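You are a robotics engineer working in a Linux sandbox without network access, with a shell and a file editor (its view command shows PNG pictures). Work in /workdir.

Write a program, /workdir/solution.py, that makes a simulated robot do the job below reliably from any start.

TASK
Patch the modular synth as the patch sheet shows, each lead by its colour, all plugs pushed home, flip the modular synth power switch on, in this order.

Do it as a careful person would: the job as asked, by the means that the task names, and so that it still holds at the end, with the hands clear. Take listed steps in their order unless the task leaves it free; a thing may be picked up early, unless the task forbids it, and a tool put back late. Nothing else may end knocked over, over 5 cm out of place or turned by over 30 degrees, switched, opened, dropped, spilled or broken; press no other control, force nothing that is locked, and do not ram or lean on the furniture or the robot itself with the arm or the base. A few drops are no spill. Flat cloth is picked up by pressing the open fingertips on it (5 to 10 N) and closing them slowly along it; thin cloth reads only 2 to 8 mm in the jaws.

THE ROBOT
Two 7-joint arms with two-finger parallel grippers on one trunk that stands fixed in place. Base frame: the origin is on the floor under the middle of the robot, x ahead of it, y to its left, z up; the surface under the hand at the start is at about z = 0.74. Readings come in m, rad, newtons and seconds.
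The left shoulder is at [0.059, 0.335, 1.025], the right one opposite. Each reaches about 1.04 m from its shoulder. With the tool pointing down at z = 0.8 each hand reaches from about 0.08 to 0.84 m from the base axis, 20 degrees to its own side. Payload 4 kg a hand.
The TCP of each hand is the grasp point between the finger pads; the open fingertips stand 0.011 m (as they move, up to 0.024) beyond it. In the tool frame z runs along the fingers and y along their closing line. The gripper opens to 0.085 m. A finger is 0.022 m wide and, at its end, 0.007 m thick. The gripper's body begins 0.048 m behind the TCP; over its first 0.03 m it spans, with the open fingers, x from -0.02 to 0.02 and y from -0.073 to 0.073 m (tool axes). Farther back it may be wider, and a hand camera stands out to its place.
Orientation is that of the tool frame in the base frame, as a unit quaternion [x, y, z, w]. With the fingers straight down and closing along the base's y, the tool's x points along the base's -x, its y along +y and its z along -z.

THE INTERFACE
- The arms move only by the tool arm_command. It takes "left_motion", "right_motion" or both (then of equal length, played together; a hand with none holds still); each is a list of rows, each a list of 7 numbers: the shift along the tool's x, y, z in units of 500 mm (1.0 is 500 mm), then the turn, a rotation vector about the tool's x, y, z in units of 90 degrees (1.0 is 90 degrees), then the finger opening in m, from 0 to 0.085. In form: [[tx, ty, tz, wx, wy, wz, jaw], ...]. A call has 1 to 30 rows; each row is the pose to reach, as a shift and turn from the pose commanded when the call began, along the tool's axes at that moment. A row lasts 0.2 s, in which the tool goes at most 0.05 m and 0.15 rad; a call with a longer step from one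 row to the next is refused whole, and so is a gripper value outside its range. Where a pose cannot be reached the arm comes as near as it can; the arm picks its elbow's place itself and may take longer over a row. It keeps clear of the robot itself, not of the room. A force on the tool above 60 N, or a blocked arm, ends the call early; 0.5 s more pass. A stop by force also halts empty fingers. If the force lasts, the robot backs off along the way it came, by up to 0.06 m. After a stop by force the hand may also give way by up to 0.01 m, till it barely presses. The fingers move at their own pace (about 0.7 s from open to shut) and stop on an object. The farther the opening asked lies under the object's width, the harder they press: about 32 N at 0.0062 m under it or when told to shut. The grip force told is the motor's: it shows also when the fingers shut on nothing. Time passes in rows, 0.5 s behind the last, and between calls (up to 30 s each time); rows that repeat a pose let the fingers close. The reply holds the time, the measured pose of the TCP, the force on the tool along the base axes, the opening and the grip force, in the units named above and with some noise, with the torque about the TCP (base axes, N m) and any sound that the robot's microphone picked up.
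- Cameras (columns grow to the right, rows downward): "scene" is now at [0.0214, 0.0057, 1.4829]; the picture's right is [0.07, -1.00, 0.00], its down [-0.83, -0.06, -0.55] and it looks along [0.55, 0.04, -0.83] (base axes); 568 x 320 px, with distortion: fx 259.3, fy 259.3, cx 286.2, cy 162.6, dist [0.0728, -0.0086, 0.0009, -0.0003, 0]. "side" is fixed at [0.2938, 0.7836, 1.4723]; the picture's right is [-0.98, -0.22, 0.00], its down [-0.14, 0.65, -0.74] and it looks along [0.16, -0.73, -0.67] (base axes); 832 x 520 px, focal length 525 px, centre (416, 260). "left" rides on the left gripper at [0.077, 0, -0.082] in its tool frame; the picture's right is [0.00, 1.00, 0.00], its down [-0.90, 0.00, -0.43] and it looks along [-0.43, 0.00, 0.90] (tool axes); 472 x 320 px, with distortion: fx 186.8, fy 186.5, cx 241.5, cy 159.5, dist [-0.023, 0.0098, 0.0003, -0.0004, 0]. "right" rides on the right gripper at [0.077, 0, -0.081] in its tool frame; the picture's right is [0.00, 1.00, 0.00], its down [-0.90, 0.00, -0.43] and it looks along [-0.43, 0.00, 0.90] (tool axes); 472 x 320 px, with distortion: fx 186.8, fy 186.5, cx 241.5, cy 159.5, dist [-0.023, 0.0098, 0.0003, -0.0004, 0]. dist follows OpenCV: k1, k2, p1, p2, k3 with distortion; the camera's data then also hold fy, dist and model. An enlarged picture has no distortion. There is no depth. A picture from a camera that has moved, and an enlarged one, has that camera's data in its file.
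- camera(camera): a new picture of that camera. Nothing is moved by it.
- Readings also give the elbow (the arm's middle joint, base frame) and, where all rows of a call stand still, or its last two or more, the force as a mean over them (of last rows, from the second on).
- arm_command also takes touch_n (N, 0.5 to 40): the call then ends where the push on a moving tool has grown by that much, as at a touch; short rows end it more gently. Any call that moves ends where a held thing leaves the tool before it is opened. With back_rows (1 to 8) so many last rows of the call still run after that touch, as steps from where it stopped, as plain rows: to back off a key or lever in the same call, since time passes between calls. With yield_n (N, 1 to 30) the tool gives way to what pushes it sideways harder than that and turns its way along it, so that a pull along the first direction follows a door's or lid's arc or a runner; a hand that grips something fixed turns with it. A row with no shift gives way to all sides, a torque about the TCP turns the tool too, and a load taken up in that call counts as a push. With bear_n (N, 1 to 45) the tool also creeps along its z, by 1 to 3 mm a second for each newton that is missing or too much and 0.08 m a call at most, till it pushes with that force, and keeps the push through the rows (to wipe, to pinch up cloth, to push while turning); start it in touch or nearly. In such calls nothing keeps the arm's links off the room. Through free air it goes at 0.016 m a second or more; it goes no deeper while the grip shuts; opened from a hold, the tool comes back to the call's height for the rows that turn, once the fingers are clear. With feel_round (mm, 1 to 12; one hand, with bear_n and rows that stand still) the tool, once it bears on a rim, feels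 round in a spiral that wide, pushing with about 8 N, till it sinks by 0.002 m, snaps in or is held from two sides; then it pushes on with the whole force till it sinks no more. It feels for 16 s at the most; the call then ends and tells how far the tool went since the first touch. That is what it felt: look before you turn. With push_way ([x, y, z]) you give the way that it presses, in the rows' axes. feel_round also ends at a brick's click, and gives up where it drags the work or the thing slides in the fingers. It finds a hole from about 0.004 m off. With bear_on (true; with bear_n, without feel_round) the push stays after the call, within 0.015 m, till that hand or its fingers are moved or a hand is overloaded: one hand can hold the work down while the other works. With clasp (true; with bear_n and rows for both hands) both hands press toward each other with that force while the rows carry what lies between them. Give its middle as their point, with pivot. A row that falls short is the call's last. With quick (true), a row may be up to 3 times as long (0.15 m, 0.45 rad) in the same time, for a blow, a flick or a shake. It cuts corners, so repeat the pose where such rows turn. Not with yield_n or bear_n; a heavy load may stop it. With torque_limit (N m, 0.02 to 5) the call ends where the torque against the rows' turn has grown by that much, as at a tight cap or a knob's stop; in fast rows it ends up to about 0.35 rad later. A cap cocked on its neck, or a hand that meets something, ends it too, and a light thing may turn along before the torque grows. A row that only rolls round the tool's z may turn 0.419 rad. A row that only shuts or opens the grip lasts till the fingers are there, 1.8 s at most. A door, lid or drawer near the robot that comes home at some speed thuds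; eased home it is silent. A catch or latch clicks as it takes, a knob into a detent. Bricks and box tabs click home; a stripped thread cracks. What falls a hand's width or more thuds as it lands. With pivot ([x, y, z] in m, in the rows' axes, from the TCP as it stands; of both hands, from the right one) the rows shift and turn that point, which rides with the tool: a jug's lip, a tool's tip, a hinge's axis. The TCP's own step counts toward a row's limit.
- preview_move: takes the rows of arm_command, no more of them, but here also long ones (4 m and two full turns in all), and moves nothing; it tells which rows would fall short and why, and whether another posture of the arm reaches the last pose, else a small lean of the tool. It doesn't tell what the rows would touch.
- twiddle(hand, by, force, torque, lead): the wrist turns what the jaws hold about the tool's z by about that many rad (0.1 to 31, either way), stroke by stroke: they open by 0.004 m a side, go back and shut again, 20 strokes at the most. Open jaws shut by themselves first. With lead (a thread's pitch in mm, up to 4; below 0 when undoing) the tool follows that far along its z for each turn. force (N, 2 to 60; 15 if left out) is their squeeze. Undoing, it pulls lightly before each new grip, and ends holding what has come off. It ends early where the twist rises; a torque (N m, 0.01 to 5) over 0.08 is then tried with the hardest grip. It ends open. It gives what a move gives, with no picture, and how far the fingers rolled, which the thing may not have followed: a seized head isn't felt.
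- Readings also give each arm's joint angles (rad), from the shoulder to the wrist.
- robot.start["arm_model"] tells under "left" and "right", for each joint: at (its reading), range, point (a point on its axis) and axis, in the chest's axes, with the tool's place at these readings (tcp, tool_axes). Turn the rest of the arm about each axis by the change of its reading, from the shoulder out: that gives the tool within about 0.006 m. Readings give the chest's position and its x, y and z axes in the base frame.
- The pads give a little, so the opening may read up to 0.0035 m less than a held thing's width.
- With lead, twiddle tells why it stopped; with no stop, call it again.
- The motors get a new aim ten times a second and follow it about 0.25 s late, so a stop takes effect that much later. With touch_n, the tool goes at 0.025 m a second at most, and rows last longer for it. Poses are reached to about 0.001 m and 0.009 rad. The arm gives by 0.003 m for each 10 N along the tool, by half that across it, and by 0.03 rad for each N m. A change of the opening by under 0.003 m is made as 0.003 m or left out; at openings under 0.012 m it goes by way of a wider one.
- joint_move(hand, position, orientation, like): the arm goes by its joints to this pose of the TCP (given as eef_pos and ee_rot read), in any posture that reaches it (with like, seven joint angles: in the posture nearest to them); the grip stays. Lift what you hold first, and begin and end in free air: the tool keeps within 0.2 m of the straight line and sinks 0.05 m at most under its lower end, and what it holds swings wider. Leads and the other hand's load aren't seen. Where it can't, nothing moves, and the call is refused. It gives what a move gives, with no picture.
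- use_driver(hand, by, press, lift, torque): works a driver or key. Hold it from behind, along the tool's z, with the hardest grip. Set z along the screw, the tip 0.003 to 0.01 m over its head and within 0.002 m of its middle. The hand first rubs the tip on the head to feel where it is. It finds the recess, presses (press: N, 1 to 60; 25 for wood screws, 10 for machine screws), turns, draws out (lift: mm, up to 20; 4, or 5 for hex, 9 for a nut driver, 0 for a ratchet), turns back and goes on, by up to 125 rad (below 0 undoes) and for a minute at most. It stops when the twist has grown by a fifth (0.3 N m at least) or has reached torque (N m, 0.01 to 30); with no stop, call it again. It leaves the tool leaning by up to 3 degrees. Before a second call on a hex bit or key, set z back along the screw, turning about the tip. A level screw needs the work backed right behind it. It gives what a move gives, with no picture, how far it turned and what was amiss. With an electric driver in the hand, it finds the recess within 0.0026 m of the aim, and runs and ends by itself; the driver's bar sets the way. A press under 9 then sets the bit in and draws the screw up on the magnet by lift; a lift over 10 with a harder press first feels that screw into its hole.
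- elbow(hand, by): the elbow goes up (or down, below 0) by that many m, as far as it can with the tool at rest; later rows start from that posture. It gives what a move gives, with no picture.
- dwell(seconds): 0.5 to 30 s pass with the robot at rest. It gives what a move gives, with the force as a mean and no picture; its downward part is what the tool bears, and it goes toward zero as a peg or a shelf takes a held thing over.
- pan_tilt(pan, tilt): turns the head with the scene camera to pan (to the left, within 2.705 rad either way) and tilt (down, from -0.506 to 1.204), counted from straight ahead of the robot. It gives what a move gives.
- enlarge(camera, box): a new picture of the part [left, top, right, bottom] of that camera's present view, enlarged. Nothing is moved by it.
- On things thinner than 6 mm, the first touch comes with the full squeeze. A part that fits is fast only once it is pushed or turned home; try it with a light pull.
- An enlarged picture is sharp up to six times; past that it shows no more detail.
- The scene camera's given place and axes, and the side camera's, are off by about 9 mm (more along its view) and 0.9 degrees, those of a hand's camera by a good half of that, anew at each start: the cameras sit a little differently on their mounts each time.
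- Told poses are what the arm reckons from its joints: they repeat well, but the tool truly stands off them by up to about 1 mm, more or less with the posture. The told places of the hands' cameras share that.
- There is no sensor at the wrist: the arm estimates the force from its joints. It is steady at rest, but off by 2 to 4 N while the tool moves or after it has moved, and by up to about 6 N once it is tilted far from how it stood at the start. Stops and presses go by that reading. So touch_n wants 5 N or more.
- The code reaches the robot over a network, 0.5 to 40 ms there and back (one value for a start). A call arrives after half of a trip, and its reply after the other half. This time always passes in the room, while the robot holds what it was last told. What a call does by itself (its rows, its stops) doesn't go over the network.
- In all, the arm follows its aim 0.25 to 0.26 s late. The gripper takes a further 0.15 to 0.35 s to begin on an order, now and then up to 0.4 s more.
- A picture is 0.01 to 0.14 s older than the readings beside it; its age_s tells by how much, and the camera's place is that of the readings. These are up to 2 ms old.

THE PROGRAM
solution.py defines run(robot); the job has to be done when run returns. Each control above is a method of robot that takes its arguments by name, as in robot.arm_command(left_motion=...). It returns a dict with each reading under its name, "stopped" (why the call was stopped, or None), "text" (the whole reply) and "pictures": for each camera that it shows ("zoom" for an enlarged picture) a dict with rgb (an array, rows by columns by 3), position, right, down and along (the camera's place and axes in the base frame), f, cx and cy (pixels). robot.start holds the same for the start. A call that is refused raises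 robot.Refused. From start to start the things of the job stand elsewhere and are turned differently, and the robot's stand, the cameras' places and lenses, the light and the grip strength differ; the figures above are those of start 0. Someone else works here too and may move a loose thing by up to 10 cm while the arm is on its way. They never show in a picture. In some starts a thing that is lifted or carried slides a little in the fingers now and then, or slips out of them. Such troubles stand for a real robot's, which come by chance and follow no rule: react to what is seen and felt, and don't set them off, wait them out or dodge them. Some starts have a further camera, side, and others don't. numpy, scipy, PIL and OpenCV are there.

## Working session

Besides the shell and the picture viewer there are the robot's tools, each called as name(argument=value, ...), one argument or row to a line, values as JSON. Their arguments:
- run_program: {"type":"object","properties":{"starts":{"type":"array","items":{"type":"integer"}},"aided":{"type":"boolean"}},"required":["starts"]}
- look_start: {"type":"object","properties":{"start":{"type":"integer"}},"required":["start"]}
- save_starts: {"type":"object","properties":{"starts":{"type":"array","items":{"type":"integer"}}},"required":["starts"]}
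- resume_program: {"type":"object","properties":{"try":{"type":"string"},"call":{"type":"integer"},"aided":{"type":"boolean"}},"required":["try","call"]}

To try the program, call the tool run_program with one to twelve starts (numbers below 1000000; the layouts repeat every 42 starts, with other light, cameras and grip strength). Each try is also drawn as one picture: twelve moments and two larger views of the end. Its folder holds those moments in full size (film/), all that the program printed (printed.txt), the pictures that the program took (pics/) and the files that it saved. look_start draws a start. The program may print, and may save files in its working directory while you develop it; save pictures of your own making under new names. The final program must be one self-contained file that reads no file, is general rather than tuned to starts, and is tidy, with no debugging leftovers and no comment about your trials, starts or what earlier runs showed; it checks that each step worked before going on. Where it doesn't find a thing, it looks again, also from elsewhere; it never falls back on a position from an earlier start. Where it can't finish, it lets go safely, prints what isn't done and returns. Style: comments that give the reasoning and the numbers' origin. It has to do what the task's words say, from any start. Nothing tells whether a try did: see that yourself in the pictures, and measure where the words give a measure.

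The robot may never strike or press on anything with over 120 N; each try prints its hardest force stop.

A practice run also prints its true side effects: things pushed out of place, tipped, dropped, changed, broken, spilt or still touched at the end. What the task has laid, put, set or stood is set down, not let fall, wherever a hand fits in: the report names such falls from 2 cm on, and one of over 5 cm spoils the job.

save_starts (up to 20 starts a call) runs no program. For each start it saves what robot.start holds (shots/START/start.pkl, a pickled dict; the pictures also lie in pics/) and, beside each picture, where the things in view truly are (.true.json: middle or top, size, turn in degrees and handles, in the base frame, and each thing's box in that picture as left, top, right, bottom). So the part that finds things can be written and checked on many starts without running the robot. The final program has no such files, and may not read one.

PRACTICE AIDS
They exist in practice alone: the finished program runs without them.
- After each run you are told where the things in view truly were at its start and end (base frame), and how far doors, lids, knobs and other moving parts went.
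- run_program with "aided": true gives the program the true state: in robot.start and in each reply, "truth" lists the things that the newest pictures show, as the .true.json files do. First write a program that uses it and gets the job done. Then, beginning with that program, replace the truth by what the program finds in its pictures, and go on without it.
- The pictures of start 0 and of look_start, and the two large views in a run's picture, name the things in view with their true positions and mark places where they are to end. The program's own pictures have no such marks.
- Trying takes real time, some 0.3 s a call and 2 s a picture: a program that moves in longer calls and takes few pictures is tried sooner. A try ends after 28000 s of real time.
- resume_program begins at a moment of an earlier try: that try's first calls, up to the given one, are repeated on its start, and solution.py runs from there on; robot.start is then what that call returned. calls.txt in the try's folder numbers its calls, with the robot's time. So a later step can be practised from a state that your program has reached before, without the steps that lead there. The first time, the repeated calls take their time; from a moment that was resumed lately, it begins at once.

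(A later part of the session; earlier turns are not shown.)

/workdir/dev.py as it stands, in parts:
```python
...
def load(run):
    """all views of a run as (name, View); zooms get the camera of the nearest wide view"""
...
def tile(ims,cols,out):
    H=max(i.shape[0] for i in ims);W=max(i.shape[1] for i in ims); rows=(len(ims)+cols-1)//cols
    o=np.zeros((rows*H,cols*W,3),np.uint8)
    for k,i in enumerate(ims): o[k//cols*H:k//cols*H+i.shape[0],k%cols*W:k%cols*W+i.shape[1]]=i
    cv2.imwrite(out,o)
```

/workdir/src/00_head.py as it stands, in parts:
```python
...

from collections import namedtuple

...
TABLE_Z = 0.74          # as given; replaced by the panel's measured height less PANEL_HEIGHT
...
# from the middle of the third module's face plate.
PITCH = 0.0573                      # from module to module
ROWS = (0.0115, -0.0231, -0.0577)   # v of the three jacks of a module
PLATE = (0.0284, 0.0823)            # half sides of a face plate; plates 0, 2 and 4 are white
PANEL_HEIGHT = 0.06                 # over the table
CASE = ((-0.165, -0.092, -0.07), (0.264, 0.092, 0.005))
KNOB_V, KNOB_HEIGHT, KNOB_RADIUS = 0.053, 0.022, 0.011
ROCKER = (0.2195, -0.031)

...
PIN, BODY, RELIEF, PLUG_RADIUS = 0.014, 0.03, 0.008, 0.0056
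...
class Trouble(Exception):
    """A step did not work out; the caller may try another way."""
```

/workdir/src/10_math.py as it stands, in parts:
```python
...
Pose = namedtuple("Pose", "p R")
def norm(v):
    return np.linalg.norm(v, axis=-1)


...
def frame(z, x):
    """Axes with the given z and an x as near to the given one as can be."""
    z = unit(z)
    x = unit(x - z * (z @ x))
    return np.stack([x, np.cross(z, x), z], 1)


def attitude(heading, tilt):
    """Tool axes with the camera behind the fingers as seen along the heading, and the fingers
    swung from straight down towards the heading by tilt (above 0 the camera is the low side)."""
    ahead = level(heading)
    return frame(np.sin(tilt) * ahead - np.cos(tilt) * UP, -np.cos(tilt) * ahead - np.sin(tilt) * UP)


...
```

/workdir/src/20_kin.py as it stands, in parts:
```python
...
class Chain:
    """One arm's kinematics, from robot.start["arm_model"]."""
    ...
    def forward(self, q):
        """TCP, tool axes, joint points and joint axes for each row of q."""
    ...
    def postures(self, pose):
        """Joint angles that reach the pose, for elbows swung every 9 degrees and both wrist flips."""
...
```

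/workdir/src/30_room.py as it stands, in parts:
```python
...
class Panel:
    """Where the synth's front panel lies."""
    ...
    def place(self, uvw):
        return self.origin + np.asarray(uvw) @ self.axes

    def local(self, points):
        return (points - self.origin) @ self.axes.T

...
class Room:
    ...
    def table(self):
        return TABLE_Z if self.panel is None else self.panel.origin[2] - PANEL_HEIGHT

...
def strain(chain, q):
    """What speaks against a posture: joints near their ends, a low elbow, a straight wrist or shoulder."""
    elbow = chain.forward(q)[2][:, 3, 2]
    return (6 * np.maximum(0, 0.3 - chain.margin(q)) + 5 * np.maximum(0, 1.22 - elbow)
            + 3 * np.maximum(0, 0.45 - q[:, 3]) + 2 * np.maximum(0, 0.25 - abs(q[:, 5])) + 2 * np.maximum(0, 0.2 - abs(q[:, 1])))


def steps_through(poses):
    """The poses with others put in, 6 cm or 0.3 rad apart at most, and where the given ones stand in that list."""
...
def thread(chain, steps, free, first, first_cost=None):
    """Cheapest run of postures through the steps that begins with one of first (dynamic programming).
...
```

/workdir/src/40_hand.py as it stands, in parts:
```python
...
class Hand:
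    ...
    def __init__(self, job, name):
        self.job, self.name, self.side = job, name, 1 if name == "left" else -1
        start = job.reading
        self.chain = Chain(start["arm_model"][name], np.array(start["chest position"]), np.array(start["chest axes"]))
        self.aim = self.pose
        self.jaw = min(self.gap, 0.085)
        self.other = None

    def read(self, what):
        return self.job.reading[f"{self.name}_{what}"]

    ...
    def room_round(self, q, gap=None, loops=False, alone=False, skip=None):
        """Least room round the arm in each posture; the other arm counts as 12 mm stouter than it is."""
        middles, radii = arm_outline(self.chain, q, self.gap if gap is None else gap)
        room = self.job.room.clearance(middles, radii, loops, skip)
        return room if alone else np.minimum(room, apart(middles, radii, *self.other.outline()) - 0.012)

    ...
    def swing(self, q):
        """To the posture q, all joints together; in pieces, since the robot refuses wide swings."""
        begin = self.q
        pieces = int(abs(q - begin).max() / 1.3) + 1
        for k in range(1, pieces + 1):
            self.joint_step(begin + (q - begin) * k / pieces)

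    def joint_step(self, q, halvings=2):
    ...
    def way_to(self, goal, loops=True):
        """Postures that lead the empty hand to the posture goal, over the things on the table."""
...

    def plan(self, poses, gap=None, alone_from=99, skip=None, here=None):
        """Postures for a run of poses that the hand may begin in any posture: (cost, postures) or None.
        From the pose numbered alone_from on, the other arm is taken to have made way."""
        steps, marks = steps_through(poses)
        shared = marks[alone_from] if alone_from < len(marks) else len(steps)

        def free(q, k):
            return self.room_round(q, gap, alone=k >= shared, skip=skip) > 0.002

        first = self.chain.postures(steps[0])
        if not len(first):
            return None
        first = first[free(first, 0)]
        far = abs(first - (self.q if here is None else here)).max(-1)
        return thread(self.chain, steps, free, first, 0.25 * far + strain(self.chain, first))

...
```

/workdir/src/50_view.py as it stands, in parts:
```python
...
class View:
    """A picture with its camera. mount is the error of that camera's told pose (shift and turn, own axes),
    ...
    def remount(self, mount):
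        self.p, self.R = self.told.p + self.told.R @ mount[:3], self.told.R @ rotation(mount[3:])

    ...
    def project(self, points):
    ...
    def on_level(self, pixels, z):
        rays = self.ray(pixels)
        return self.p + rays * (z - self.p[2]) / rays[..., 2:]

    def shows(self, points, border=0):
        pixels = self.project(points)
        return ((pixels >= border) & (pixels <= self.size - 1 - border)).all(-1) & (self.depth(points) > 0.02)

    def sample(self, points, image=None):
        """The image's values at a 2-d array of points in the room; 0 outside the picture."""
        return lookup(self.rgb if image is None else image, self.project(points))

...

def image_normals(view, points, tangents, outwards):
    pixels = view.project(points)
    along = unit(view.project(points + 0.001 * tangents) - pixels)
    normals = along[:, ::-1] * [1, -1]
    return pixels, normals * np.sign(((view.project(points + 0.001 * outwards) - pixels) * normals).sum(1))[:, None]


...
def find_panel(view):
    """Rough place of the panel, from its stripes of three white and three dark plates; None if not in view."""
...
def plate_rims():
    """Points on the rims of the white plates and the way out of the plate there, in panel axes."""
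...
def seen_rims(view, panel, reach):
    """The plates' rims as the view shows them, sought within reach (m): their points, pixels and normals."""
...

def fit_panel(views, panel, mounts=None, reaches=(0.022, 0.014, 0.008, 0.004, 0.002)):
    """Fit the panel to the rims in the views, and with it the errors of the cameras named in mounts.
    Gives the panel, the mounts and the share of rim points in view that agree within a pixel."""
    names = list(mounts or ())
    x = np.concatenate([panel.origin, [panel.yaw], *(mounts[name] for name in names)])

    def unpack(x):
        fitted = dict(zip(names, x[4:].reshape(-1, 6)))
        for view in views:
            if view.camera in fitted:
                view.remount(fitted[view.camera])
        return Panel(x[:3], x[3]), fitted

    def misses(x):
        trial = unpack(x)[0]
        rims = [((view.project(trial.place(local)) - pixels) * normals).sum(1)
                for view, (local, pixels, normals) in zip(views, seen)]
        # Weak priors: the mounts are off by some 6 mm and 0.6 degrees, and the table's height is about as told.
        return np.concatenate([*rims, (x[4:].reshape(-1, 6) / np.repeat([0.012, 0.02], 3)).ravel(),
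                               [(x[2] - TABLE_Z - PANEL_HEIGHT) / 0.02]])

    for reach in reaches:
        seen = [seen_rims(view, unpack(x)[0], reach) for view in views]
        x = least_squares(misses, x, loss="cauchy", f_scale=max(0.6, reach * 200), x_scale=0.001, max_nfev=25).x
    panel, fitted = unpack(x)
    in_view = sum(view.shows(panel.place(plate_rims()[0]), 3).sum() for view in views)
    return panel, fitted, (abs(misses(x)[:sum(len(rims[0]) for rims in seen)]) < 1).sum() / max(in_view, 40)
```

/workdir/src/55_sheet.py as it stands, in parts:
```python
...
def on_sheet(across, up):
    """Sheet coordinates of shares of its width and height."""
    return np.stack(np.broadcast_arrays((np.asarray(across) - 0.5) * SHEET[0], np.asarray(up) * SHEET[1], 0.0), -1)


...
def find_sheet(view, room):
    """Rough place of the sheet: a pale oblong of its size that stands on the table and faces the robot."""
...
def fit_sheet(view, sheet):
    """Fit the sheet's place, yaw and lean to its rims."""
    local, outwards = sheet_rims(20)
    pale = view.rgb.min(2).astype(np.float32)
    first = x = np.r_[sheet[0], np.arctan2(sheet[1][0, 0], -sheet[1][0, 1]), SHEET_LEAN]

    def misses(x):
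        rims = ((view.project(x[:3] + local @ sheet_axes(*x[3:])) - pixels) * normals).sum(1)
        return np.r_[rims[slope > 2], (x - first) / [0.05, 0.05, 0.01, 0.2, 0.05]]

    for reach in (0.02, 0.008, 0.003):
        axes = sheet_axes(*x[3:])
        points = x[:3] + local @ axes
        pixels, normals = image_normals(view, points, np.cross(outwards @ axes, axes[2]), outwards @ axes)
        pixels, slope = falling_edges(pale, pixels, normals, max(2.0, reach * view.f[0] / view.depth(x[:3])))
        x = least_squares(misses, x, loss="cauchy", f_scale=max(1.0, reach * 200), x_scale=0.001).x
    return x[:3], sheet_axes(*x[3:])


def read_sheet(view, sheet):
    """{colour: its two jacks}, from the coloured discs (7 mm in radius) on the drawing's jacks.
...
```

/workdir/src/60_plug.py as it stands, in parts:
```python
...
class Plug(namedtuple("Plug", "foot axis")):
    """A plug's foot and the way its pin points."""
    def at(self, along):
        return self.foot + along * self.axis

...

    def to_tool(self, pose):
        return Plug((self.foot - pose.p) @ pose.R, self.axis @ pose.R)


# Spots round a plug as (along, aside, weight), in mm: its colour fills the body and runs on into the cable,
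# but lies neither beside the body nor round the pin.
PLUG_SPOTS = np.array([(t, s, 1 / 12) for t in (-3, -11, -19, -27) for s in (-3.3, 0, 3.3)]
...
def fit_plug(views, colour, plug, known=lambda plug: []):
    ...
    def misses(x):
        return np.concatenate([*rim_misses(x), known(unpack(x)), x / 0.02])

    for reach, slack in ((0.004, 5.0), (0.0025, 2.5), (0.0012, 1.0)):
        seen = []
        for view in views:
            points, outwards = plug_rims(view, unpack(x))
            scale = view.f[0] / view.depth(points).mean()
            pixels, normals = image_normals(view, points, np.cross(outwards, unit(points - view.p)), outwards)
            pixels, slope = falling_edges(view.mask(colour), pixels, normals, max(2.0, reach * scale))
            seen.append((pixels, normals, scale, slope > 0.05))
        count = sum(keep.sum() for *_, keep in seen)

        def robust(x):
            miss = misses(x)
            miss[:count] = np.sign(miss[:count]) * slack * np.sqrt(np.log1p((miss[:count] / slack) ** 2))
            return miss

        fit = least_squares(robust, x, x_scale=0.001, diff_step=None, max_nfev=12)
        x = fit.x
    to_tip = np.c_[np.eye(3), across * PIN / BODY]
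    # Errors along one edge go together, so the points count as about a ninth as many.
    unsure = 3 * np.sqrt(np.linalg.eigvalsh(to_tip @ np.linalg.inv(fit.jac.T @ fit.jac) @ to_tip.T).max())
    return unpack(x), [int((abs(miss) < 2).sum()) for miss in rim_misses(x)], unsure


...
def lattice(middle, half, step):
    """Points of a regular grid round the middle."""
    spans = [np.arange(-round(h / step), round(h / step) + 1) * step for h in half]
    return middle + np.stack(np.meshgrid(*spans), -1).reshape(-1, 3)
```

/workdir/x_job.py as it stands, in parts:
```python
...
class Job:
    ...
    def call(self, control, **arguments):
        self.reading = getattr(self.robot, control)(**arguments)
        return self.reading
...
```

```bash
cd /workdir && sed -i 's/^PITCH = 0.0573  /PITCH = 0.058   /; s/^PLATE = (0.0284, 0.0823) /PLATE = (0.02875, 0.0835)/; s/^PANEL_HEIGHT = 0.06  /PANEL_HEIGHT = 0.062 /' src/00_head.py && python t7.py >/dev/null && cat > t12.py <<'E'
from dev import *
cal=pickle.load(open('cal.pkl','rb'))
g=np.stack(np.broadcast_arrays(np.arange(-180,280,.25)/1e3,np.arange(105,-105,-.25)[:,None]/1e3,0.),-1)
acc=[]
for run,(o,y,m,white) in cal.items():
    P=Panel(o,y)
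    V=[(n,v) for n,v in load(run) if not n.startswith('000')]
    views=[v for k,(n,v) in enumerate(V) if n.split('_')[1] in('left','right') and not (k+1<len(V) and 'zoom' in V[k+1][0])]
    for v in views:
        v.remount(m[v.camera])
        if v.R[2,2]<-.97 and v.shows(P.place([[-.15,-.09,0],[.23,-.09,0],[.23,0,0]])).all():
            P2,_,ok=fit_panel([v],P,None,(.003,.002)); acc.append(v.sample(P2.place(g))*(200/white[v.camera])); print(run,P2.local(v.p))
im=np.median(acc,0).clip(0,255).astype(np.uint8)[...,::-1].copy()
G=im.min(2).astype(np.float32)
for c in range(6):
    o=[]
    for r in ROWS:
        x,y=int(((c-2)*58+180)*4),int((105-r*1e3)*4)
        w=cv2.GaussianBlur(G,(0,0),3)[y-8:y+9,x-8:x+9]; w=np.maximum(np.percentile(w,30)-w,0); yy,xx=np.mgrid[-8:9,-8:9]
        o.append((round(((xx*w).sum()/w.sum()+x)/4-180-(c-2)*58,2),round(105-((yy*w).sum()/w.sum()+y)/4,2)))
    print(c,np.array(o).tolist())
for u in range(-180,280,20): cv2.putText(im,str(u),((u+180)*4,14),0,.45,(0,255,255),1); cv2.line(im,((u+180)*4,0),((u+180)*4,30),(0,255,255))
for v in range(-100,105,20): cv2.putText(im,str(v),(1790,(105-v)*4),0,.45,(0,255,255),1); cv2.line(im,(1760,(105-v)*4),(1840,(105-v)*4),(0,255,255))
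cv2.imwrite('v/a.png',im)
E
python t12.py | tail -8
```

```text
013_start28 [-0.0644 -0.0342  0.2561]
013_start34 [ 0.0499 -0.0254  0.2587]
0 [[-0.31, 12.15], [-0.27, -22.96], [-0.29, -58.02]]
1 [[-0.32, 12.11], [-0.18, -22.9], [-0.2, -58.12]]
2 [[-0.32, 12.06], [0.04, -23.04], [-0.1, -58.09]]
3 [[-0.09, 11.95], [0.03, -23.15], [-0.03, -58.15]]
4 [[0.19, 12.2], [0.21, -23.13], [0.17, -58.18]]
5 [[0.33, 12.07], [0.39, -23.11], [0.36, -58.18]]
```

View /workdir/v/a.png

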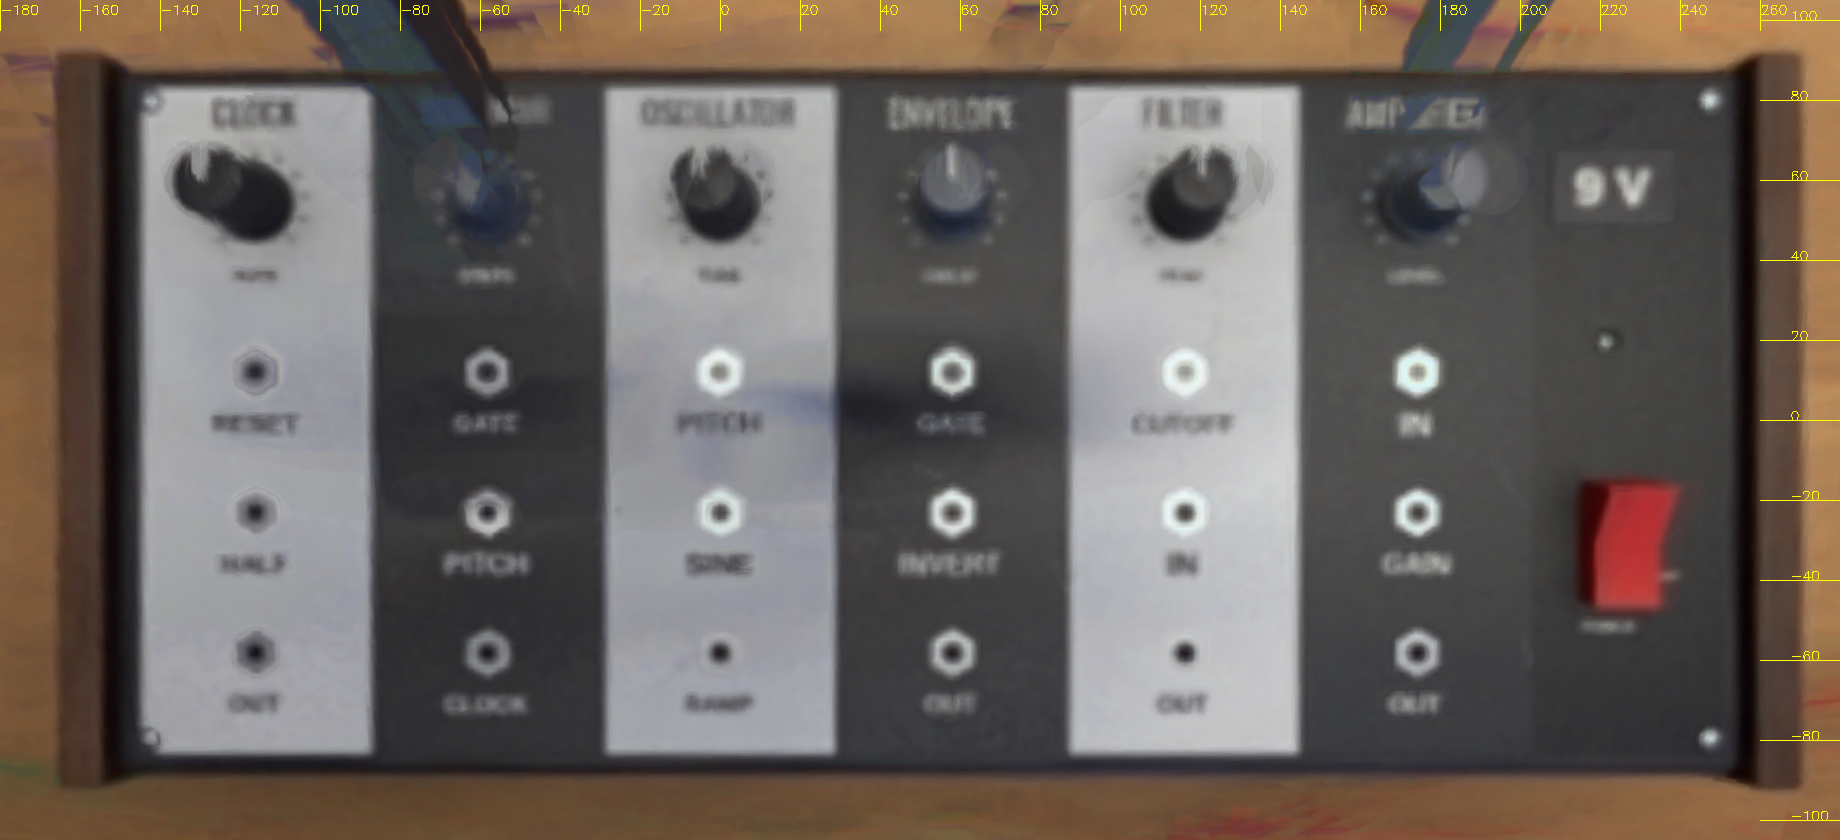

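```bash
cd /workdir && python - <<'E'
p='src/00_head.py'; s=open(p).read()
s=s.replace("ROWS = (0.0115, -0.0231, -0.0577)","ROWS = (0.012, -0.023, -0.058)   ").replace("(0.264, 0.092, 0.005)","(0.268, 0.092, 0.005)").replace("(-0.165, -0.092","(-0.166, -0.092").replace("= 0.053, 0.022","= 0.054, 0.022").replace("ROCKER = (0.2195, -0.031)","ROCKER = (0.222, -0.031)")
open(p,'w').write(s)
E
cat >> dev.py <<'E'
def chains(s=0):
    st=pickle.load(open(f'/workdir/shots/{s}/start.pkl','rb'))
    return {n:Chain(st['arm_model'][n],np.array(st['chest position']),np.array(st['chest axes'])) for n in('left','right')}
E
python - <<'E'
from dev import *
C=chains(); print(C['left'].low,C['left'].high)
for n,s in(('left',1),('right',-1)):
  c=C[n]
  for p,t in [((.45,.05*s,.85),40),((.48,.1*s,1.25),20),((.35,.3*s,.76),-50)]:
    print(n,p,t)
    for h in range(-120,31,30 if n=='right' else 15):
        q=c.postures(Pose(np.array(p),attitude(np.radians(h*s),np.radians(t))))
        o=''
        if len(q):
            q=q[c.forward(q)[2][:,3,2]>1.15]
            for nm,k in(('A+',(q[:,5]>0)&(q[:,6]>0)),('A-',(q[:,5]>0)&(q[:,6]<0)),('F+',(q[:,5]<0)&(q[:,4]>0)),('F-',(q[:,5]<0)&(q[:,4]<0))):
                if k.any(): o+=f' {nm}{k.sum():2d} q5[{q[k,4].min():.1f},{q[k,4].max():.1f}] q7[{q[k,6].min():.1f},{q[k,6].max():.1f}]'
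        print('  ',h,o)
E
```

```text
[-3.0543 -2.1991 -3.0543  0.0349 -3.0543 -2.042  -3.0543] [3.0543 2.1991 3.0543 2.5307 3.0543 2.042  3.0543]
left (0.45, 0.05, 0.85) 40
   -120  A-27 q5[-1.4,0.5] q7[-1.8,-0.4] F+19 q5[1.7,2.9] q7[2.0,2.8] F- 4 q5[-2.8,-2.6] q7[1.3,1.5]
   -105  A-29 q5[-1.5,0.8] q7[-2.3,-0.5] F+19 q5[1.6,2.8] q7[1.9,2.7] F- 6 q5[-2.7,-2.3] q7[0.8,1.2]
   -90  A-32 q5[-1.7,1.1] q7[-2.8,-0.6] F+22 q5[1.5,2.6] q7[1.9,2.5] F- 8 q5[-2.8,-2.0] q7[0.3,1.0]
   -75  A+ 8 q5[1.4,1.6] q7[2.7,2.9] A-24 q5[-1.8,0.6] q7[-2.6,-0.6] F+22 q5[1.4,1.9] q7[2.3,2.5] F-10 q5[-2.6,-1.5] q7[-0.4,0.5]
   -60  A+11 q5[-2.6,2.6] q7[0.2,2.1] A-18 q5[-2.3,-1.8] q7[-1.0,-0.2] F+19 q5[0.5,1.3] q7[-3.0,2.9] F-12 q5[-1.2,-0.0] q7[-2.3,-1.0]
   -45  A+13 q5[-3.0,2.9] q7[0.2,1.7] A-17 q5[-2.7,-2.0] q7[-1.3,-0.2] F+18 q5[0.1,1.2] q7[-2.9,2.7] F-12 q5[-1.0,-0.3] q7[-2.5,-1.5]
   -30  A+14 q5[2.1,2.9] q7[0.1,1.3] A-14 q5[-2.8,-2.0] q7[-1.6,-0.6] F+16 q5[0.1,1.1] q7[1.6,2.9] F-13 q5[-1.1,-0.4] q7[-2.8,-1.8]
   -15  A+14 q5[2.0,2.6] q7[0.1,1.1] A-14 q5[-2.9,2.9] q7[-2.0,-0.3] F+12 q5[0.2,1.2] q7[1.1,2.3] F-14 q5[-1.2,-0.2] q7[-2.8,2.8]
   0  A+20 q5[1.7,1.9] q7[0.3,0.8] A-10 q5[-2.1,-1.6] q7[-2.6,-2.0] F+10 q5[1.1,1.5] q7[0.6,1.1] F-20 q5[-1.5,-1.2] q7[-2.8,-2.3]
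   15  A+31 q5[-1.1,1.8] q7[0.6,2.9] F+ 8 q5[1.9,2.7] q7[-0.8,-0.1] F-24 q5[-3.0,-1.4] q7[-2.5,-1.4]
   30  A+33 q5[-0.8,1.7] q7[0.5,2.4] F+ 6 q5[2.3,2.7] q7[-1.1,-0.7] F-23 q5[-2.7,-1.5] q7[-2.6,-1.8]
left (0.48, 0.1, 1.25) 20
   -120 
   -105  A- 3 q5[-0.1,0.1] q7[-2.0,-1.9]
   -90  A-21 q5[-0.7,0.8] q7[-2.6,-1.8] F+ 7 q5[2.4,2.9] q7[1.1,1.4] F-10 q5[-2.9,-2.4] q7[0.6,0.8]
   -75  A-28 q5[-0.9,0.9] q7[-2.9,-1.9] F+11 q5[2.3,3.0] q7[0.8,1.2] F-14 q5[-3.0,-2.2] q7[0.2,0.6]
   -60  A-23 q5[-0.9,0.5] q7[-3.0,-2.1] F+13 q5[2.2,2.9] q7[0.6,1.1] F-15 q5[-3.0,-2.1] q7[-0.1,0.4]
   -45  A+ 6 q5[0.8,1.0] q7[2.8,2.9] A-17 q5[-1.0,0.1] q7[-2.9,-2.3] F+14 q5[2.2,2.9] q7[0.4,0.9] F-14 q5[-2.9,-2.1] q7[-0.3,0.1]
   -30  A+14 q5[0.3,1.1] q7[2.5,3.0] A-15 q5[-1.0,-0.2] q7[-3.0,-2.5] F+15 q5[2.2,3.0] q7[0.2,0.6] F-16 q5[-2.9,-2.0] q7[-0.6,-0.1]
   -15  A+17 q5[-0.0,1.1] q7[2.3,2.9] A- 9 q5[-1.0,-0.5] q7[-3.0,-2.7] F+15 q5[2.1,3.0] q7[-0.1,0.4] F-15 q5[-2.9,-2.1] q7[-0.9,-0.3]
   0  A+19 q5[-0.4,1.0] q7[2.1,3.0] F+13 q5[2.2,2.9] q7[-0.3,0.1] F-10 q5[-2.9,-2.2] q7[-1.0,-0.6]
   15  A+26 q5[-0.8,0.9] q7[1.9,3.0] F+12 q5[2.3,3.0] q7[-0.6,-0.2] F- 8 q5[-2.9,-2.2] q7[-1.2,-0.9]
   30  A+24 q5[-0.6,0.8] q7[1.8,2.6] F+ 8 q5[2.5,2.9] q7[-0.8,-0.5] F-10 q5[-2.9,-2.3] q7[-1.3,-1.0]
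left (0.35, 0.3, 0.76) -50
   -120  A+10 q5[1.3,1.5] q7[2.8,2.9] A- 5 q5[0.0,1.0] q7[-3.0,-2.0] F-18 q5[-2.5,-1.7] q7[-0.4,0.5]
   -105  A+ 6 q5[1.2,1.3] q7[2.8,2.9] A-11 q5[-0.4,0.9] q7[-3.0,-1.7] F+ 1 q5[2.8,2.8] q7[1.4,1.4] F-18 q5[-2.9,-1.8] q7[-0.3,0.9]
   -90  A+ 3 q5[1.1,1.1] q7[2.8,2.9] A-11 q5[-0.3,0.6] q7[-2.9,-1.8] F+ 1 q5[2.8,2.8] q7[1.3,1.3] F-15 q5[-2.9,-2.0] q7[-0.3,0.7]
   -75  A+ 2 q5[1.0,1.0] q7[2.8,2.9] A-11 q5[-0.2,0.6] q7[-2.9,-2.1] F+ 2 q5[2.9,3.0] q7[1.0,1.0] F-12 q5[-2.9,-2.1] q7[-0.3,0.5]
   -60  A+ 2 q5[0.8,0.9] q7[2.8,2.9] A-11 q5[-0.3,0.4] q7[-2.9,-2.2] F+ 2 q5[2.9,2.9] q7[0.9,1.0] F-10 q5[-3.0,-2.2] q7[-0.3,0.5]
   -45  A+ 3 q5[0.6,0.8] q7[2.8,3.0] A-11 q5[-0.3,0.3] q7[-3.0,-2.3] F+ 4 q5[2.8,3.0] q7[0.7,0.9] F- 8 q5[-3.0,-2.3] q7[-0.4,0.3]
   -30  A+ 4 q5[0.5,0.7] q7[2.7,2.9] A-10 q5[-0.4,0.1] q7[-2.9,-2.4] F+ 5 q5[2.7,3.0] q7[0.5,0.8] F- 7 q5[-3.0,-2.4] q7[-0.5,0.1]
   -15  A+ 6 q5[0.3,0.6] q7[2.6,2.9] A-10 q5[-0.5,-0.0] q7[-3.0,-2.5] F+ 6 q5[2.7,2.9] q7[0.4,0.7] F- 7 q5[-3.0,-2.5] q7[-0.5,-0.1]
   0  A+ 8 q5[0.2,0.5] q7[2.5,2.9] A- 8 q5[-0.6,-0.2] q7[-2.9,-2.6] F+ 8 q5[2.6,2.9] q7[0.2,0.6] F- 8 q5[-3.0,-2.6] q7[-0.6,-0.2]
   15  A+ 9 q5[-0.0,0.5] q7[2.4,2.9] A- 6 q5[-0.7,-0.5] q7[-2.9,-2.6] F+ 8 q5[2.5,2.9] q7[0.0,0.5] F- 6 q5[-2.9,-2.7] q7[-0.7,-0.5]
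   30  A+ 9 q5[-0.1,0.4] q7[2.3,2.9] A- 5 q5[-0.8,-0.6] q7[-2.9,-2.7] F+ 8 q5[2.4,2.9] q7[-0.2,0.4] F- 4 q5[-2.9,-2.8] q7[-0.8,-0.7]
right (0.45, -0.05, 0.85) 40
   -120  A-27 q5[-1.4,0.5] q7[-1.8,-0.4] F+19 q5[1.7,2.9] q7[2.0,2.8] F- 4 q5[-2.8,-2.7] q7[1.3,1.5]
   -90  A-32 q5[-1.7,1.1] q7[-2.8,-0.6] F+22 q5[1.5,2.6] q7[1.9,2.5] F- 8 q5[-2.8,-2.0] q7[0.3,1.0]
   -60  A+11 q5[-2.6,2.6] q7[0.2,2.1] A-18 q5[-2.3,-1.8] q7[-1.0,-0.2] F+19 q5[0.5,1.3] q7[-2.9,2.9] F-12 q5[-1.2,-0.0] q7[-2.3,-1.0]
   -30  A+14 q5[2.1,2.9] q7[0.1,1.3] A-14 q5[-2.8,-2.0] q7[-1.6,-0.6] F+16 q5[0.1,1.1] q7[1.6,2.9] F-13 q5[-1.1,-0.4] q7[-2.8,-1.8]
   0  A+20 q5[1.7,1.9] q7[0.3,0.8] A-10 q5[-2.1,-1.6] q7[-2.6,-2.0] F+10 q5[1.0,1.5] q7[0.6,1.1] F-20 q5[-1.5,-1.2] q7[-2.8,-2.3]
   30  A+33 q5[-0.8,1.7] q7[0.5,2.4] F+ 6 q5[2.3,2.7] q7[-1.1,-0.7] F-23 q5[-2.7,-1.5] q7[-2.6,-1.8]
right (0.48, -0.1, 1.25) 20
   -120 
   -90  A-21 q5[-0.7,0.8] q7[-2.6,-1.8] F+ 7 q5[2.4,2.9] q7[1.1,1.4] F-10 q5[-2.9,-2.4] q7[0.6,0.8]
   -60  A-23 q5[-0.9,0.5] q7[-3.0,-2.1] F+13 q5[2.2,2.9] q7[0.6,1.1] F-15 q5[-3.0,-2.1] q7[-0.1,0.4]
   -30  A+14 q5[0.3,1.1] q7[2.5,3.0] A-15 q5[-1.0,-0.2] q7[-3.0,-2.5] F+15 q5[2.2,3.0] q7[0.2,0.6] F-16 q5[-2.9,-2.0] q7[-0.6,-0.1]
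   0  A+19 q5[-0.4,1.0] q7[2.1,3.0] F+13 q5[2.2,2.9] q7[-0.3,0.1] F-10 q5[-2.9,-2.2] q7[-1.0,-0.6]
   30  A+24 q5[-0.6,0.8] q7[1.8,2.6] F+ 8 q5[2.5,2.9] q7[-0.8,-0.5] F-10 q5[-2.9,-2.3] q7[-1.3,-1.0]
right (0.35, -0.3, 0.76) -50
   -120  A+10 q5[1.3,1.5] q7[2.8,2.9] A- 5 q5[0.0,1.0] q7[-3.0,-2.0] F-18 q5[-2.5,-1.7] q7[-0.4,0.5]
   -90  A+ 3 q5[1.1,1.1] q7[2.8,2.9] A-11 q5[-0.3,0.6] q7[-2.9,-1.8] F+ 1 q5[2.8,2.8] q7[1.3,1.3] F-15 q5[-2.9,-2.0] q7[-0.3,0.7]
   -60  A+ 2 q5[0.8,0.9] q7[2.8,2.9] A-11 q5[-0.3,0.4] q7[-2.9,-2.2] F+ 2 q5[2.9,2.9] q7[0.9,1.0] F-10 q5[-3.0,-2.2] q7[-0.3,0.5]
   -30  A+ 4 q5[0.5,0.7] q7[2.7,2.9] A-10 q5[-0.4,0.1] q7[-2.9,-2.4] F+ 5 q5[2.7,3.0] q7[0.5,0.8] F- 7 q5[-3.0,-2.4] q7[-0.5,0.1]
   0  A+ 8 q5[0.2,0.5] q7[2.5,2.9] A- 8 q5[-0.6,-0.2] q7[-2.9,-2.6] F+ 8 q5[2.6,2.9] q7[0.2,0.6] F- 8 q5[-3.0,-2.6] q7[-0.6,-0.2]
   30  A+ 9 q5[-0.1,0.4] q7[2.3,2.9] A- 5 q5[-0.8,-0.6] q7[-2.9,-2.7] F+ 8 q5[2.4,2.9] q7[-0.2,0.4] F- 4 q5[-2.9,-2.8] q7[-0.8,-0.7]
```

```bash
cd /workdir && python - <<'E'
p='src/50_view.py'; s=open(p).read()
a=s.index('def fit_panel(')
s=s[:a]+'''def fit_panel(views, panel, mounts, reaches, panel_play=0.03, mount_play=0.012):
    """Fit the panel to the rims in the views, and with it the errors of the cameras named in mounts; the plays
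    (m) say how far each may be off. Gives the panel, the mounts and the share of rim points that agree."""
    names = list(mounts)
    first = x = np.concatenate([panel.origin, [panel.yaw], *(mounts[name] for name in names)])
    play = np.r_[panel_play * np.array([1, 1, 0.3, 5]), np.tile(mount_play * np.repeat([1, 1.7], 3), len(names))]

    def unpack(x):
        fitted = dict(zip(names, x[4:].reshape(-1, 6)))
        for view in views:
            if view.camera in fitted:
                view.remount(fitted[view.camera])
        return Panel(x[:3], x[3]), fitted

    def rim_misses(x):
        trial = unpack(x)[0]
        return np.concatenate([((view.project(trial.place(local)) - pixels) * normals).sum(1)
                               for view, (local, pixels, normals) in zip(views, seen)])

    for reach in reaches:
        seen = [seen_rims(view, unpack(x)[0], reach) for view in views]
        x = least_squares(lambda x: np.r_[softened(rim_misses(x), max(0.6, reach * 200)), (x - first) / play],
                          x, x_scale=0.001, max_nfev=25).x
    panel, fitted = unpack(x)
    in_view = sum(view.shows(panel.place(plate_rims()[0]), 3).sum() for view in views)
    return panel, fitted, (abs(rim_misses(x)) < 1).sum() / max(in_view, 40)


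'''
s=s.replace('''def image_normals(''','''def softened(misses, slack):
    """Misses for a least-squares fit in which those far beyond slack (false edges) hardly count."""
    return np.sign(misses) * slack * np.sqrt(np.log1p((misses / slack) ** 2))


def image_normals(''')
open(p,'w').write(s)

p='src/55_sheet.py'; s=open(p).read()
s=s.replace("return np.r_[rims[slope > 2], (x - first)","return np.r_[softened(rims[slope > 2], max(1.0, reach * 200)), (x - first)")
s=s.replace('x = least_squares(misses, x, loss="cauchy", f_scale=max(1.0, reach * 200), x_scale=0.001).x','x = least_squares(misses, x, x_scale=0.001, max_nfev=25).x')
open(p,'w').write(s)

p='src/60_plug.py'; s=open(p).read()
s=s.replace("return np.concatenate([*rim_misses(x), known(unpack(x)), x / 0.02])","return np.r_[softened(np.concatenate(rim_misses(x)), slack), known(unpack(x)), x / 0.02]")
a=s.index("        count = sum(keep.sum()"); b=s.index("        x = fit.x")
s=s[:a]+"        fit = least_squares(misses, x, x_scale=0.001, max_nfev=12)\n"+s[b:]
s=s.replace('''    def to_tool(self, pose):
        return Plug((self.foot - pose.p) @ pose.R, self.axis @ pose.R)
''','''    def to_tool(self, pose):
        return Plug((self.foot - pose.p) @ pose.R, self.axis @ pose.R)

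    def surroundings(self, margin):
        return lattice(self.at(-BODY / 2), (margin,) * 3, margin)
''')
s+='''def axes_round(axis, widest):
    """Directions about 12 degrees apart within that many degrees of the axis."""
    k = np.arange(300) + 0.5
    z, turn = 1 - k / 150, k * np.pi * (3 - 5 ** 0.5)
    ball = np.c_[np.sqrt(1 - z * z) * np.cos(turn), np.sqrt(1 - z * z) * np.sin(turn), z]
    return ball[z > np.cos(np.radians(widest))] @ frame(axis, np.array([0.3, 0.5, 0.8])).T


'''
open(p,'w').write(s)

p='src/40_hand.py'; s=open(p).read()
s=s.replace('''        self.other = None
''','''        self.other = None
        self.held = None        # the plug between the fingers, in tool axes
''')
a=s.index('    def plan(self, poses')
s=s[:a]+'''    def plan(self, poses, from_here=False, gap=None, alone_from=99, skip=None):
        """Postures for a run of poses, begun in the present posture or else in any: (cost, postures) or None.
        From the pose numbered alone_from on, the other arm is taken to have made way."""
        steps, marks = steps_through([self.pose] * from_here + poses)
        shared = marks[alone_from] if alone_from < len(marks) else len(steps)

        def free(q, k):
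            return self.room_round(q, gap, alone=k >= shared, skip=skip) > 0.002

        if from_here:
            return thread(self.chain, steps, free, self.q[None])
        first = self.chain.postures(steps[0])
        if not len(first):
            return None
        first = first[free(first, 0)]
        return thread(self.chain, steps, free, first, 0.25 * abs(first - self.q).max(-1) + strain(self.chain, first))

    def best_plan(self, options, enough=3, **how):
        """Of options (cost, poses, ...), cheapest first, the best of the first few that can be done,
        as (cost, postures, option); None if none can."""
        plans = []
        for option in sorted(options, key=lambda option: option[0])[:40]:
            planned = self.plan(option[1], **how)
            if planned:
                plans.append((option[0] + planned[0], planned[1], option))
            if len(plans) == enough:
                break
        return min(plans, key=lambda plan: plan[0], default=None)

    def fly(self, posture, loops=True):
        """Empty-handed to the posture."""
        way = self.way_to(posture, loops)
        if not way:
            raise Trouble(f"the {self.name} hand has no clear way")
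        for q in way:
            self.swing(q)

    def fly_to(self, poses):
        """Empty-handed to the first of these poses that can be reached."""
        planned = self.best_plan([(k, [pose]) for k, pose in enumerate(poses)], enough=1)
        if not planned:
            raise Trouble(f"the {self.name} hand cannot get there")
        self.fly(planned[1][0])

    def trace(self, postures):
        """Along planned postures (the first is the present one), leaving out those that lie on the way anyhow."""
        p, rot = self.chain.forward(postures)[:2]

        def direct(i, j):
            way_p, way_rot = self.chain.forward(np.linspace(postures[i], postures[j], j - i + 1))[:2]
            return (abs(postures[j] - postures[i]).max() < 1.0 and norm(way_p - p[i:j + 1]).max() < 0.012
                    and (way_rot * rot[i:j + 1]).sum((1, 2)).min() > 2.98)

        i = 0
        while i < len(postures) - 1:
            i = max([i + 1] + [j for j in range(i + 2, len(postures)) if direct(i, j)])
            self.joint_step(postures[i])
            self.check_hold()

    def check_hold(self):
        if self.held is not None and self.gap < 0.0085:
            raise Trouble(f"the plug slipped from the {self.name} hand")


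'''
open(p,'w').write(s)
E
cat > src/70_eyes.py <<'E'
# ---------------------------------------------------------------- looking

class Eyes:
    """The three cameras that every start has, with what has been learnt of their errors."""

    def __init__(self, job):
        self.job = job
        self.mounts = {name: np.zeros(6) for name in ("scene", "left", "right")}
        self.whites = {name: (200, 200, 200) for name in self.mounts}
        self.lenses = {name: View(job.robot.start["pictures"][name], name, np.zeros(6)) for name in self.mounts}
        self.on_tool = {name: Pose((self.lenses[name].p - hand.pose.p) @ hand.pose.R, hand.pose.R.T @ self.lenses[name].R)
                        for name, hand in job.hands.items()}

    def view(self, picture, camera):
        return View(picture, camera, self.mounts[camera], self.whites[camera])

    def look(self, camera):
        self.lenses[camera] = self.view(self.job.robot.camera(camera=camera)["pictures"][camera], camera)
        return self.lenses[camera]

    def lens(self, camera, pose=None):
        """The camera's geometry (no new picture) with its hand at the pose, or as it stands."""
        lens = copy.copy(self.lenses[camera])
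        if camera in self.on_tool:
            pose, seat = pose or self.job.hands[camera].pose, self.on_tool[camera]
            lens.told = Pose(pose.p + pose.R @ seat.p, pose.R @ seat.R)
        lens.remount(self.mounts[camera])
        return lens

    def zoom(self, camera, points):
        """An enlarged picture that takes in the points, at most six times, as no more detail comes beyond that."""
        lens = self.lens(camera)
        pixels = np.clip(lens.project(points), 0, lens.size)
        half = np.clip((np.ptp(pixels, axis=0) / 2 / lens.size).max(), 1 / 12, 0.5) * lens.size
        middle = np.clip((pixels.max(0) + pixels.min(0)) / 2, half, lens.size - half)
        box = np.round(np.r_[middle - half, middle + half]).astype(int).tolist()
        return self.view(self.job.robot.enlarge(camera=camera, box=box)["pictures"]["zoom"], camera)

    def facing(self, hand, target, axes, distance):
        """The tool's pose, with these axes, from which its camera looks straight at the target."""
        seat = self.on_tool[hand.name]
        return Pose(target - axes @ (seat.p + distance * seat.R[:, 2]), axes)

    def turn_head(self, target):
        towards = target - self.lenses["scene"].p
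        self.job.call("pan_tilt", pan=float(np.arctan2(towards[1], towards[0])),
                      tilt=float(np.arctan2(-towards[2], norm(towards[:2]))))
        return self.look("scene")

    def learn_whites(self, views, panel):
        points = panel.place([[(c * PITCH + u, v, 0) for u in (-0.022, 0.022) for v in np.linspace(-0.07, 0.07, 15)]
                              for c in (-2, 0, 2)])
        for camera in {view.camera for view in views}:
            colours = [view.sample(points)[view.shows(points, 2)] for view in views if view.camera == camera]
            self.whites[camera] = np.median(np.concatenate(colours), 0)


E
cat > src/72_survey.py <<'E'
# ---------------------------------------------------------------- the survey

class Survey:
    """Finds the synth and the sheet, calibrates the cameras on the panel and reads the sheet."""

    def __init__(self, job):
        self.job, self.eyes, self.room = job, job.eyes, job.room

    def panel_corners(self):
        return self.room.panel.place(lattice(np.zeros(3), (0.17, 0.1, 0), 0.01))

    def find_synth(self):
        """Roughly, with the head's camera; if it is not in sight, the head looks round the table."""
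        view = self.eyes.look("scene")
        for y in (0, 0.35, -0.35, None):
            panel = find_panel(view)
            if panel:
                self.room.panel = panel
                break
            if y is None:
                raise Trouble("the synth is not to be seen")
            view = self.eyes.turn_head(np.array([0.55, y, TABLE_Z]))
        # Aimed a little behind the panel, the head has the leads and the sheet in view too.
        self.room.sheet = find_sheet(self.eyes.turn_head(panel.place([0.05, 0.06, 0])), self.room)

    def calibrate(self):
        """The cameras sit some 6 mm and half a degree off their told places, and a jack forgives under 2 mm.
        Views of the panel from differently turned hands tell each camera's error from the panel's own place."""
        views = []
        for hand in self.job.hands.values():
            taken = 0
            for u, heading, tilt, distance in ((-0.03, -10, -15, 0.26), (-0.08, 45, -5, 0.23), (-0.05, -60, 15, 0.21),
                                               (-0.06, -90, 30, 0.21), (0.0, -35, -10, 0.22), (-0.05, 20, 15, 0.22)):
                axes = attitude(np.radians(heading) * hand.side, np.radians(tilt))
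                try:
                    hand.fly_to([self.eyes.facing(hand, self.room.panel.place([u * hand.side, 0, 0]), axes, distance)])
                except Trouble:
                    continue
                views.append(self.eyes.look(hand.name))
                if len(views) == 1:
                    self.room.panel = find_panel(views[0]) or self.room.panel
                taken += 1
                if taken == 4:
                    break
            self.job.park(hand)
        hands = {name: np.zeros(6) for name in self.job.hands}
        panel, mounts, agreed = fit_panel(views, self.room.panel, hands, (0.018, 0.012, 0.008, 0.004, 0.002))
        # The head's camera may be 30 mm off at the panel: begin from where it sees the stripes itself.
        scene = self.eyes.zoom("scene", self.panel_corners() * 1.0)
        views.append(scene)
        scene.remount(np.zeros(6))
        offset = panel.origin - (find_panel(self.eyes.lenses["scene"]) or panel).origin
        head = fit_panel([scene], panel, {"scene": np.r_[offset @ scene.R, 0, 0, 0]}, (0.02, 0.008, 0.004, 0.002), 1e-5)
        log("calibrated", panel.origin, panel.yaw, agreed, head[2], {k: v * 1e3 for k, v in {**mounts, **head[1]}.items()})
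        if min(agreed, head[2]) < 0.6:
            return False
        self.room.panel = panel
        self.eyes.mounts.update(mounts, **head[1])
        self.eyes.learn_whites(views, panel)
        return True

    def follow_synth(self):
        """Look whether the synth still stands where it stood, and find it anew if not."""
        view = self.eyes.zoom("scene", self.panel_corners())
        panel, _, agreed = fit_panel([view], self.room.panel, {}, (0.005, 0.002), 0.002)
        if agreed < 0.4:
            panel = find_panel(self.eyes.look("scene"))
            if not panel:
                return
            panel.origin[2] = self.room.panel.origin[2]
            view = self.eyes.zoom("scene", panel.place(self.room.panel.local(self.panel_corners())))
            panel, _, agreed = fit_panel([view], panel, {}, (0.012, 0.005, 0.002), 0.005)
        log("synth", panel.origin - self.room.panel.origin, agreed)
        if agreed >= 0.4 and norm(panel.place([0.1, 0, 0])[:2] - self.room.panel.place([0.1, 0, 0])[:2]) > 0.002:
            panel.origin = view.on_level(view.project(panel.origin), self.room.panel.origin[2])
            self.room.panel = panel

    def read_patch(self):
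        """With the head's camera, and failing that with a hand's from near by."""
        for hand in (None, None, *self.job.hands.values()):
            self.room.sheet = find_sheet(self.eyes.look("scene"), self.room)
            foot, axes = self.room.sheet
            if hand:
                tool = attitude(np.arctan2(-axes[2, 1], -axes[2, 0]), np.radians(25))
                hand.fly_to([self.eyes.facing(hand, foot + 0.14 * axes[1], tool, d) for d in (0.36, 0.32, 0.4)])
            view = self.eyes.zoom(hand.name if hand else "scene", foot + on_sheet([-0.08, 1.08], [[-0.08], [1.08]]).reshape(-1, 3) @ axes)
            sheet = fit_sheet(view, self.room.sheet)
            patch = read_sheet(view, sheet)
            if hand:
                self.job.park(hand)
            if patch:
                self.room.sheet = sheet
                return patch
        raise Trouble("the patch sheet could not be read")


E
sed -i 's/^from collections import namedtuple/import copy\nfrom collections import namedtuple/' src/00_head.py
cat >> src/00_head.py <<'E'
def log(*things):  #DEV
    with np.printoptions(precision=4, suppress=True, linewidth=200):  #DEV
        print(f"[{LOG[0]:.0f}|{LOG[1]}]", *[round(float(t), 4) if isinstance(t, (float, np.floating)) else t for t in things])  #DEV
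LOG = [0, 0]  #DEV
E
tail -12 src/00_head.py; head -12 runs/013_start19/calls.txt | cut -c1-200
```

```text
           "blue": (-0.29, -0.66), "purple": (0.31, -0.46), "pink": (0.49, 0.0)}
BACKDROPS = {"wood": (0.21, 0.42), "dim room": (0.03, -0.36)}


class Trouble(Exception):
    """A step did not work out; the caller may try another way."""


def log(*things):  #DEV
    with np.printoptions(precision=4, suppress=True, linewidth=200):  #DEV
        print(f"[{LOG[0]:.0f}|{LOG[1]}]", *[round(float(t), 4) if isinstance(t, (float, np.floating)) else t for t in things])  #DEV
LOG = [0, 0]  #DEV
1 3.8 s joint_move
2 6.0 s joint_move
3 6.0 s camera
4 6.5 s enlarge
5 6.5 s enlarge
6 6.5 s enlarge
7 6.5 s enlarge
8 6.5 s enlarge
9 6.6 s enlarge
10 6.6 s enlarge
11 6.6 s enlarge
12 9.8 s joint_move
```

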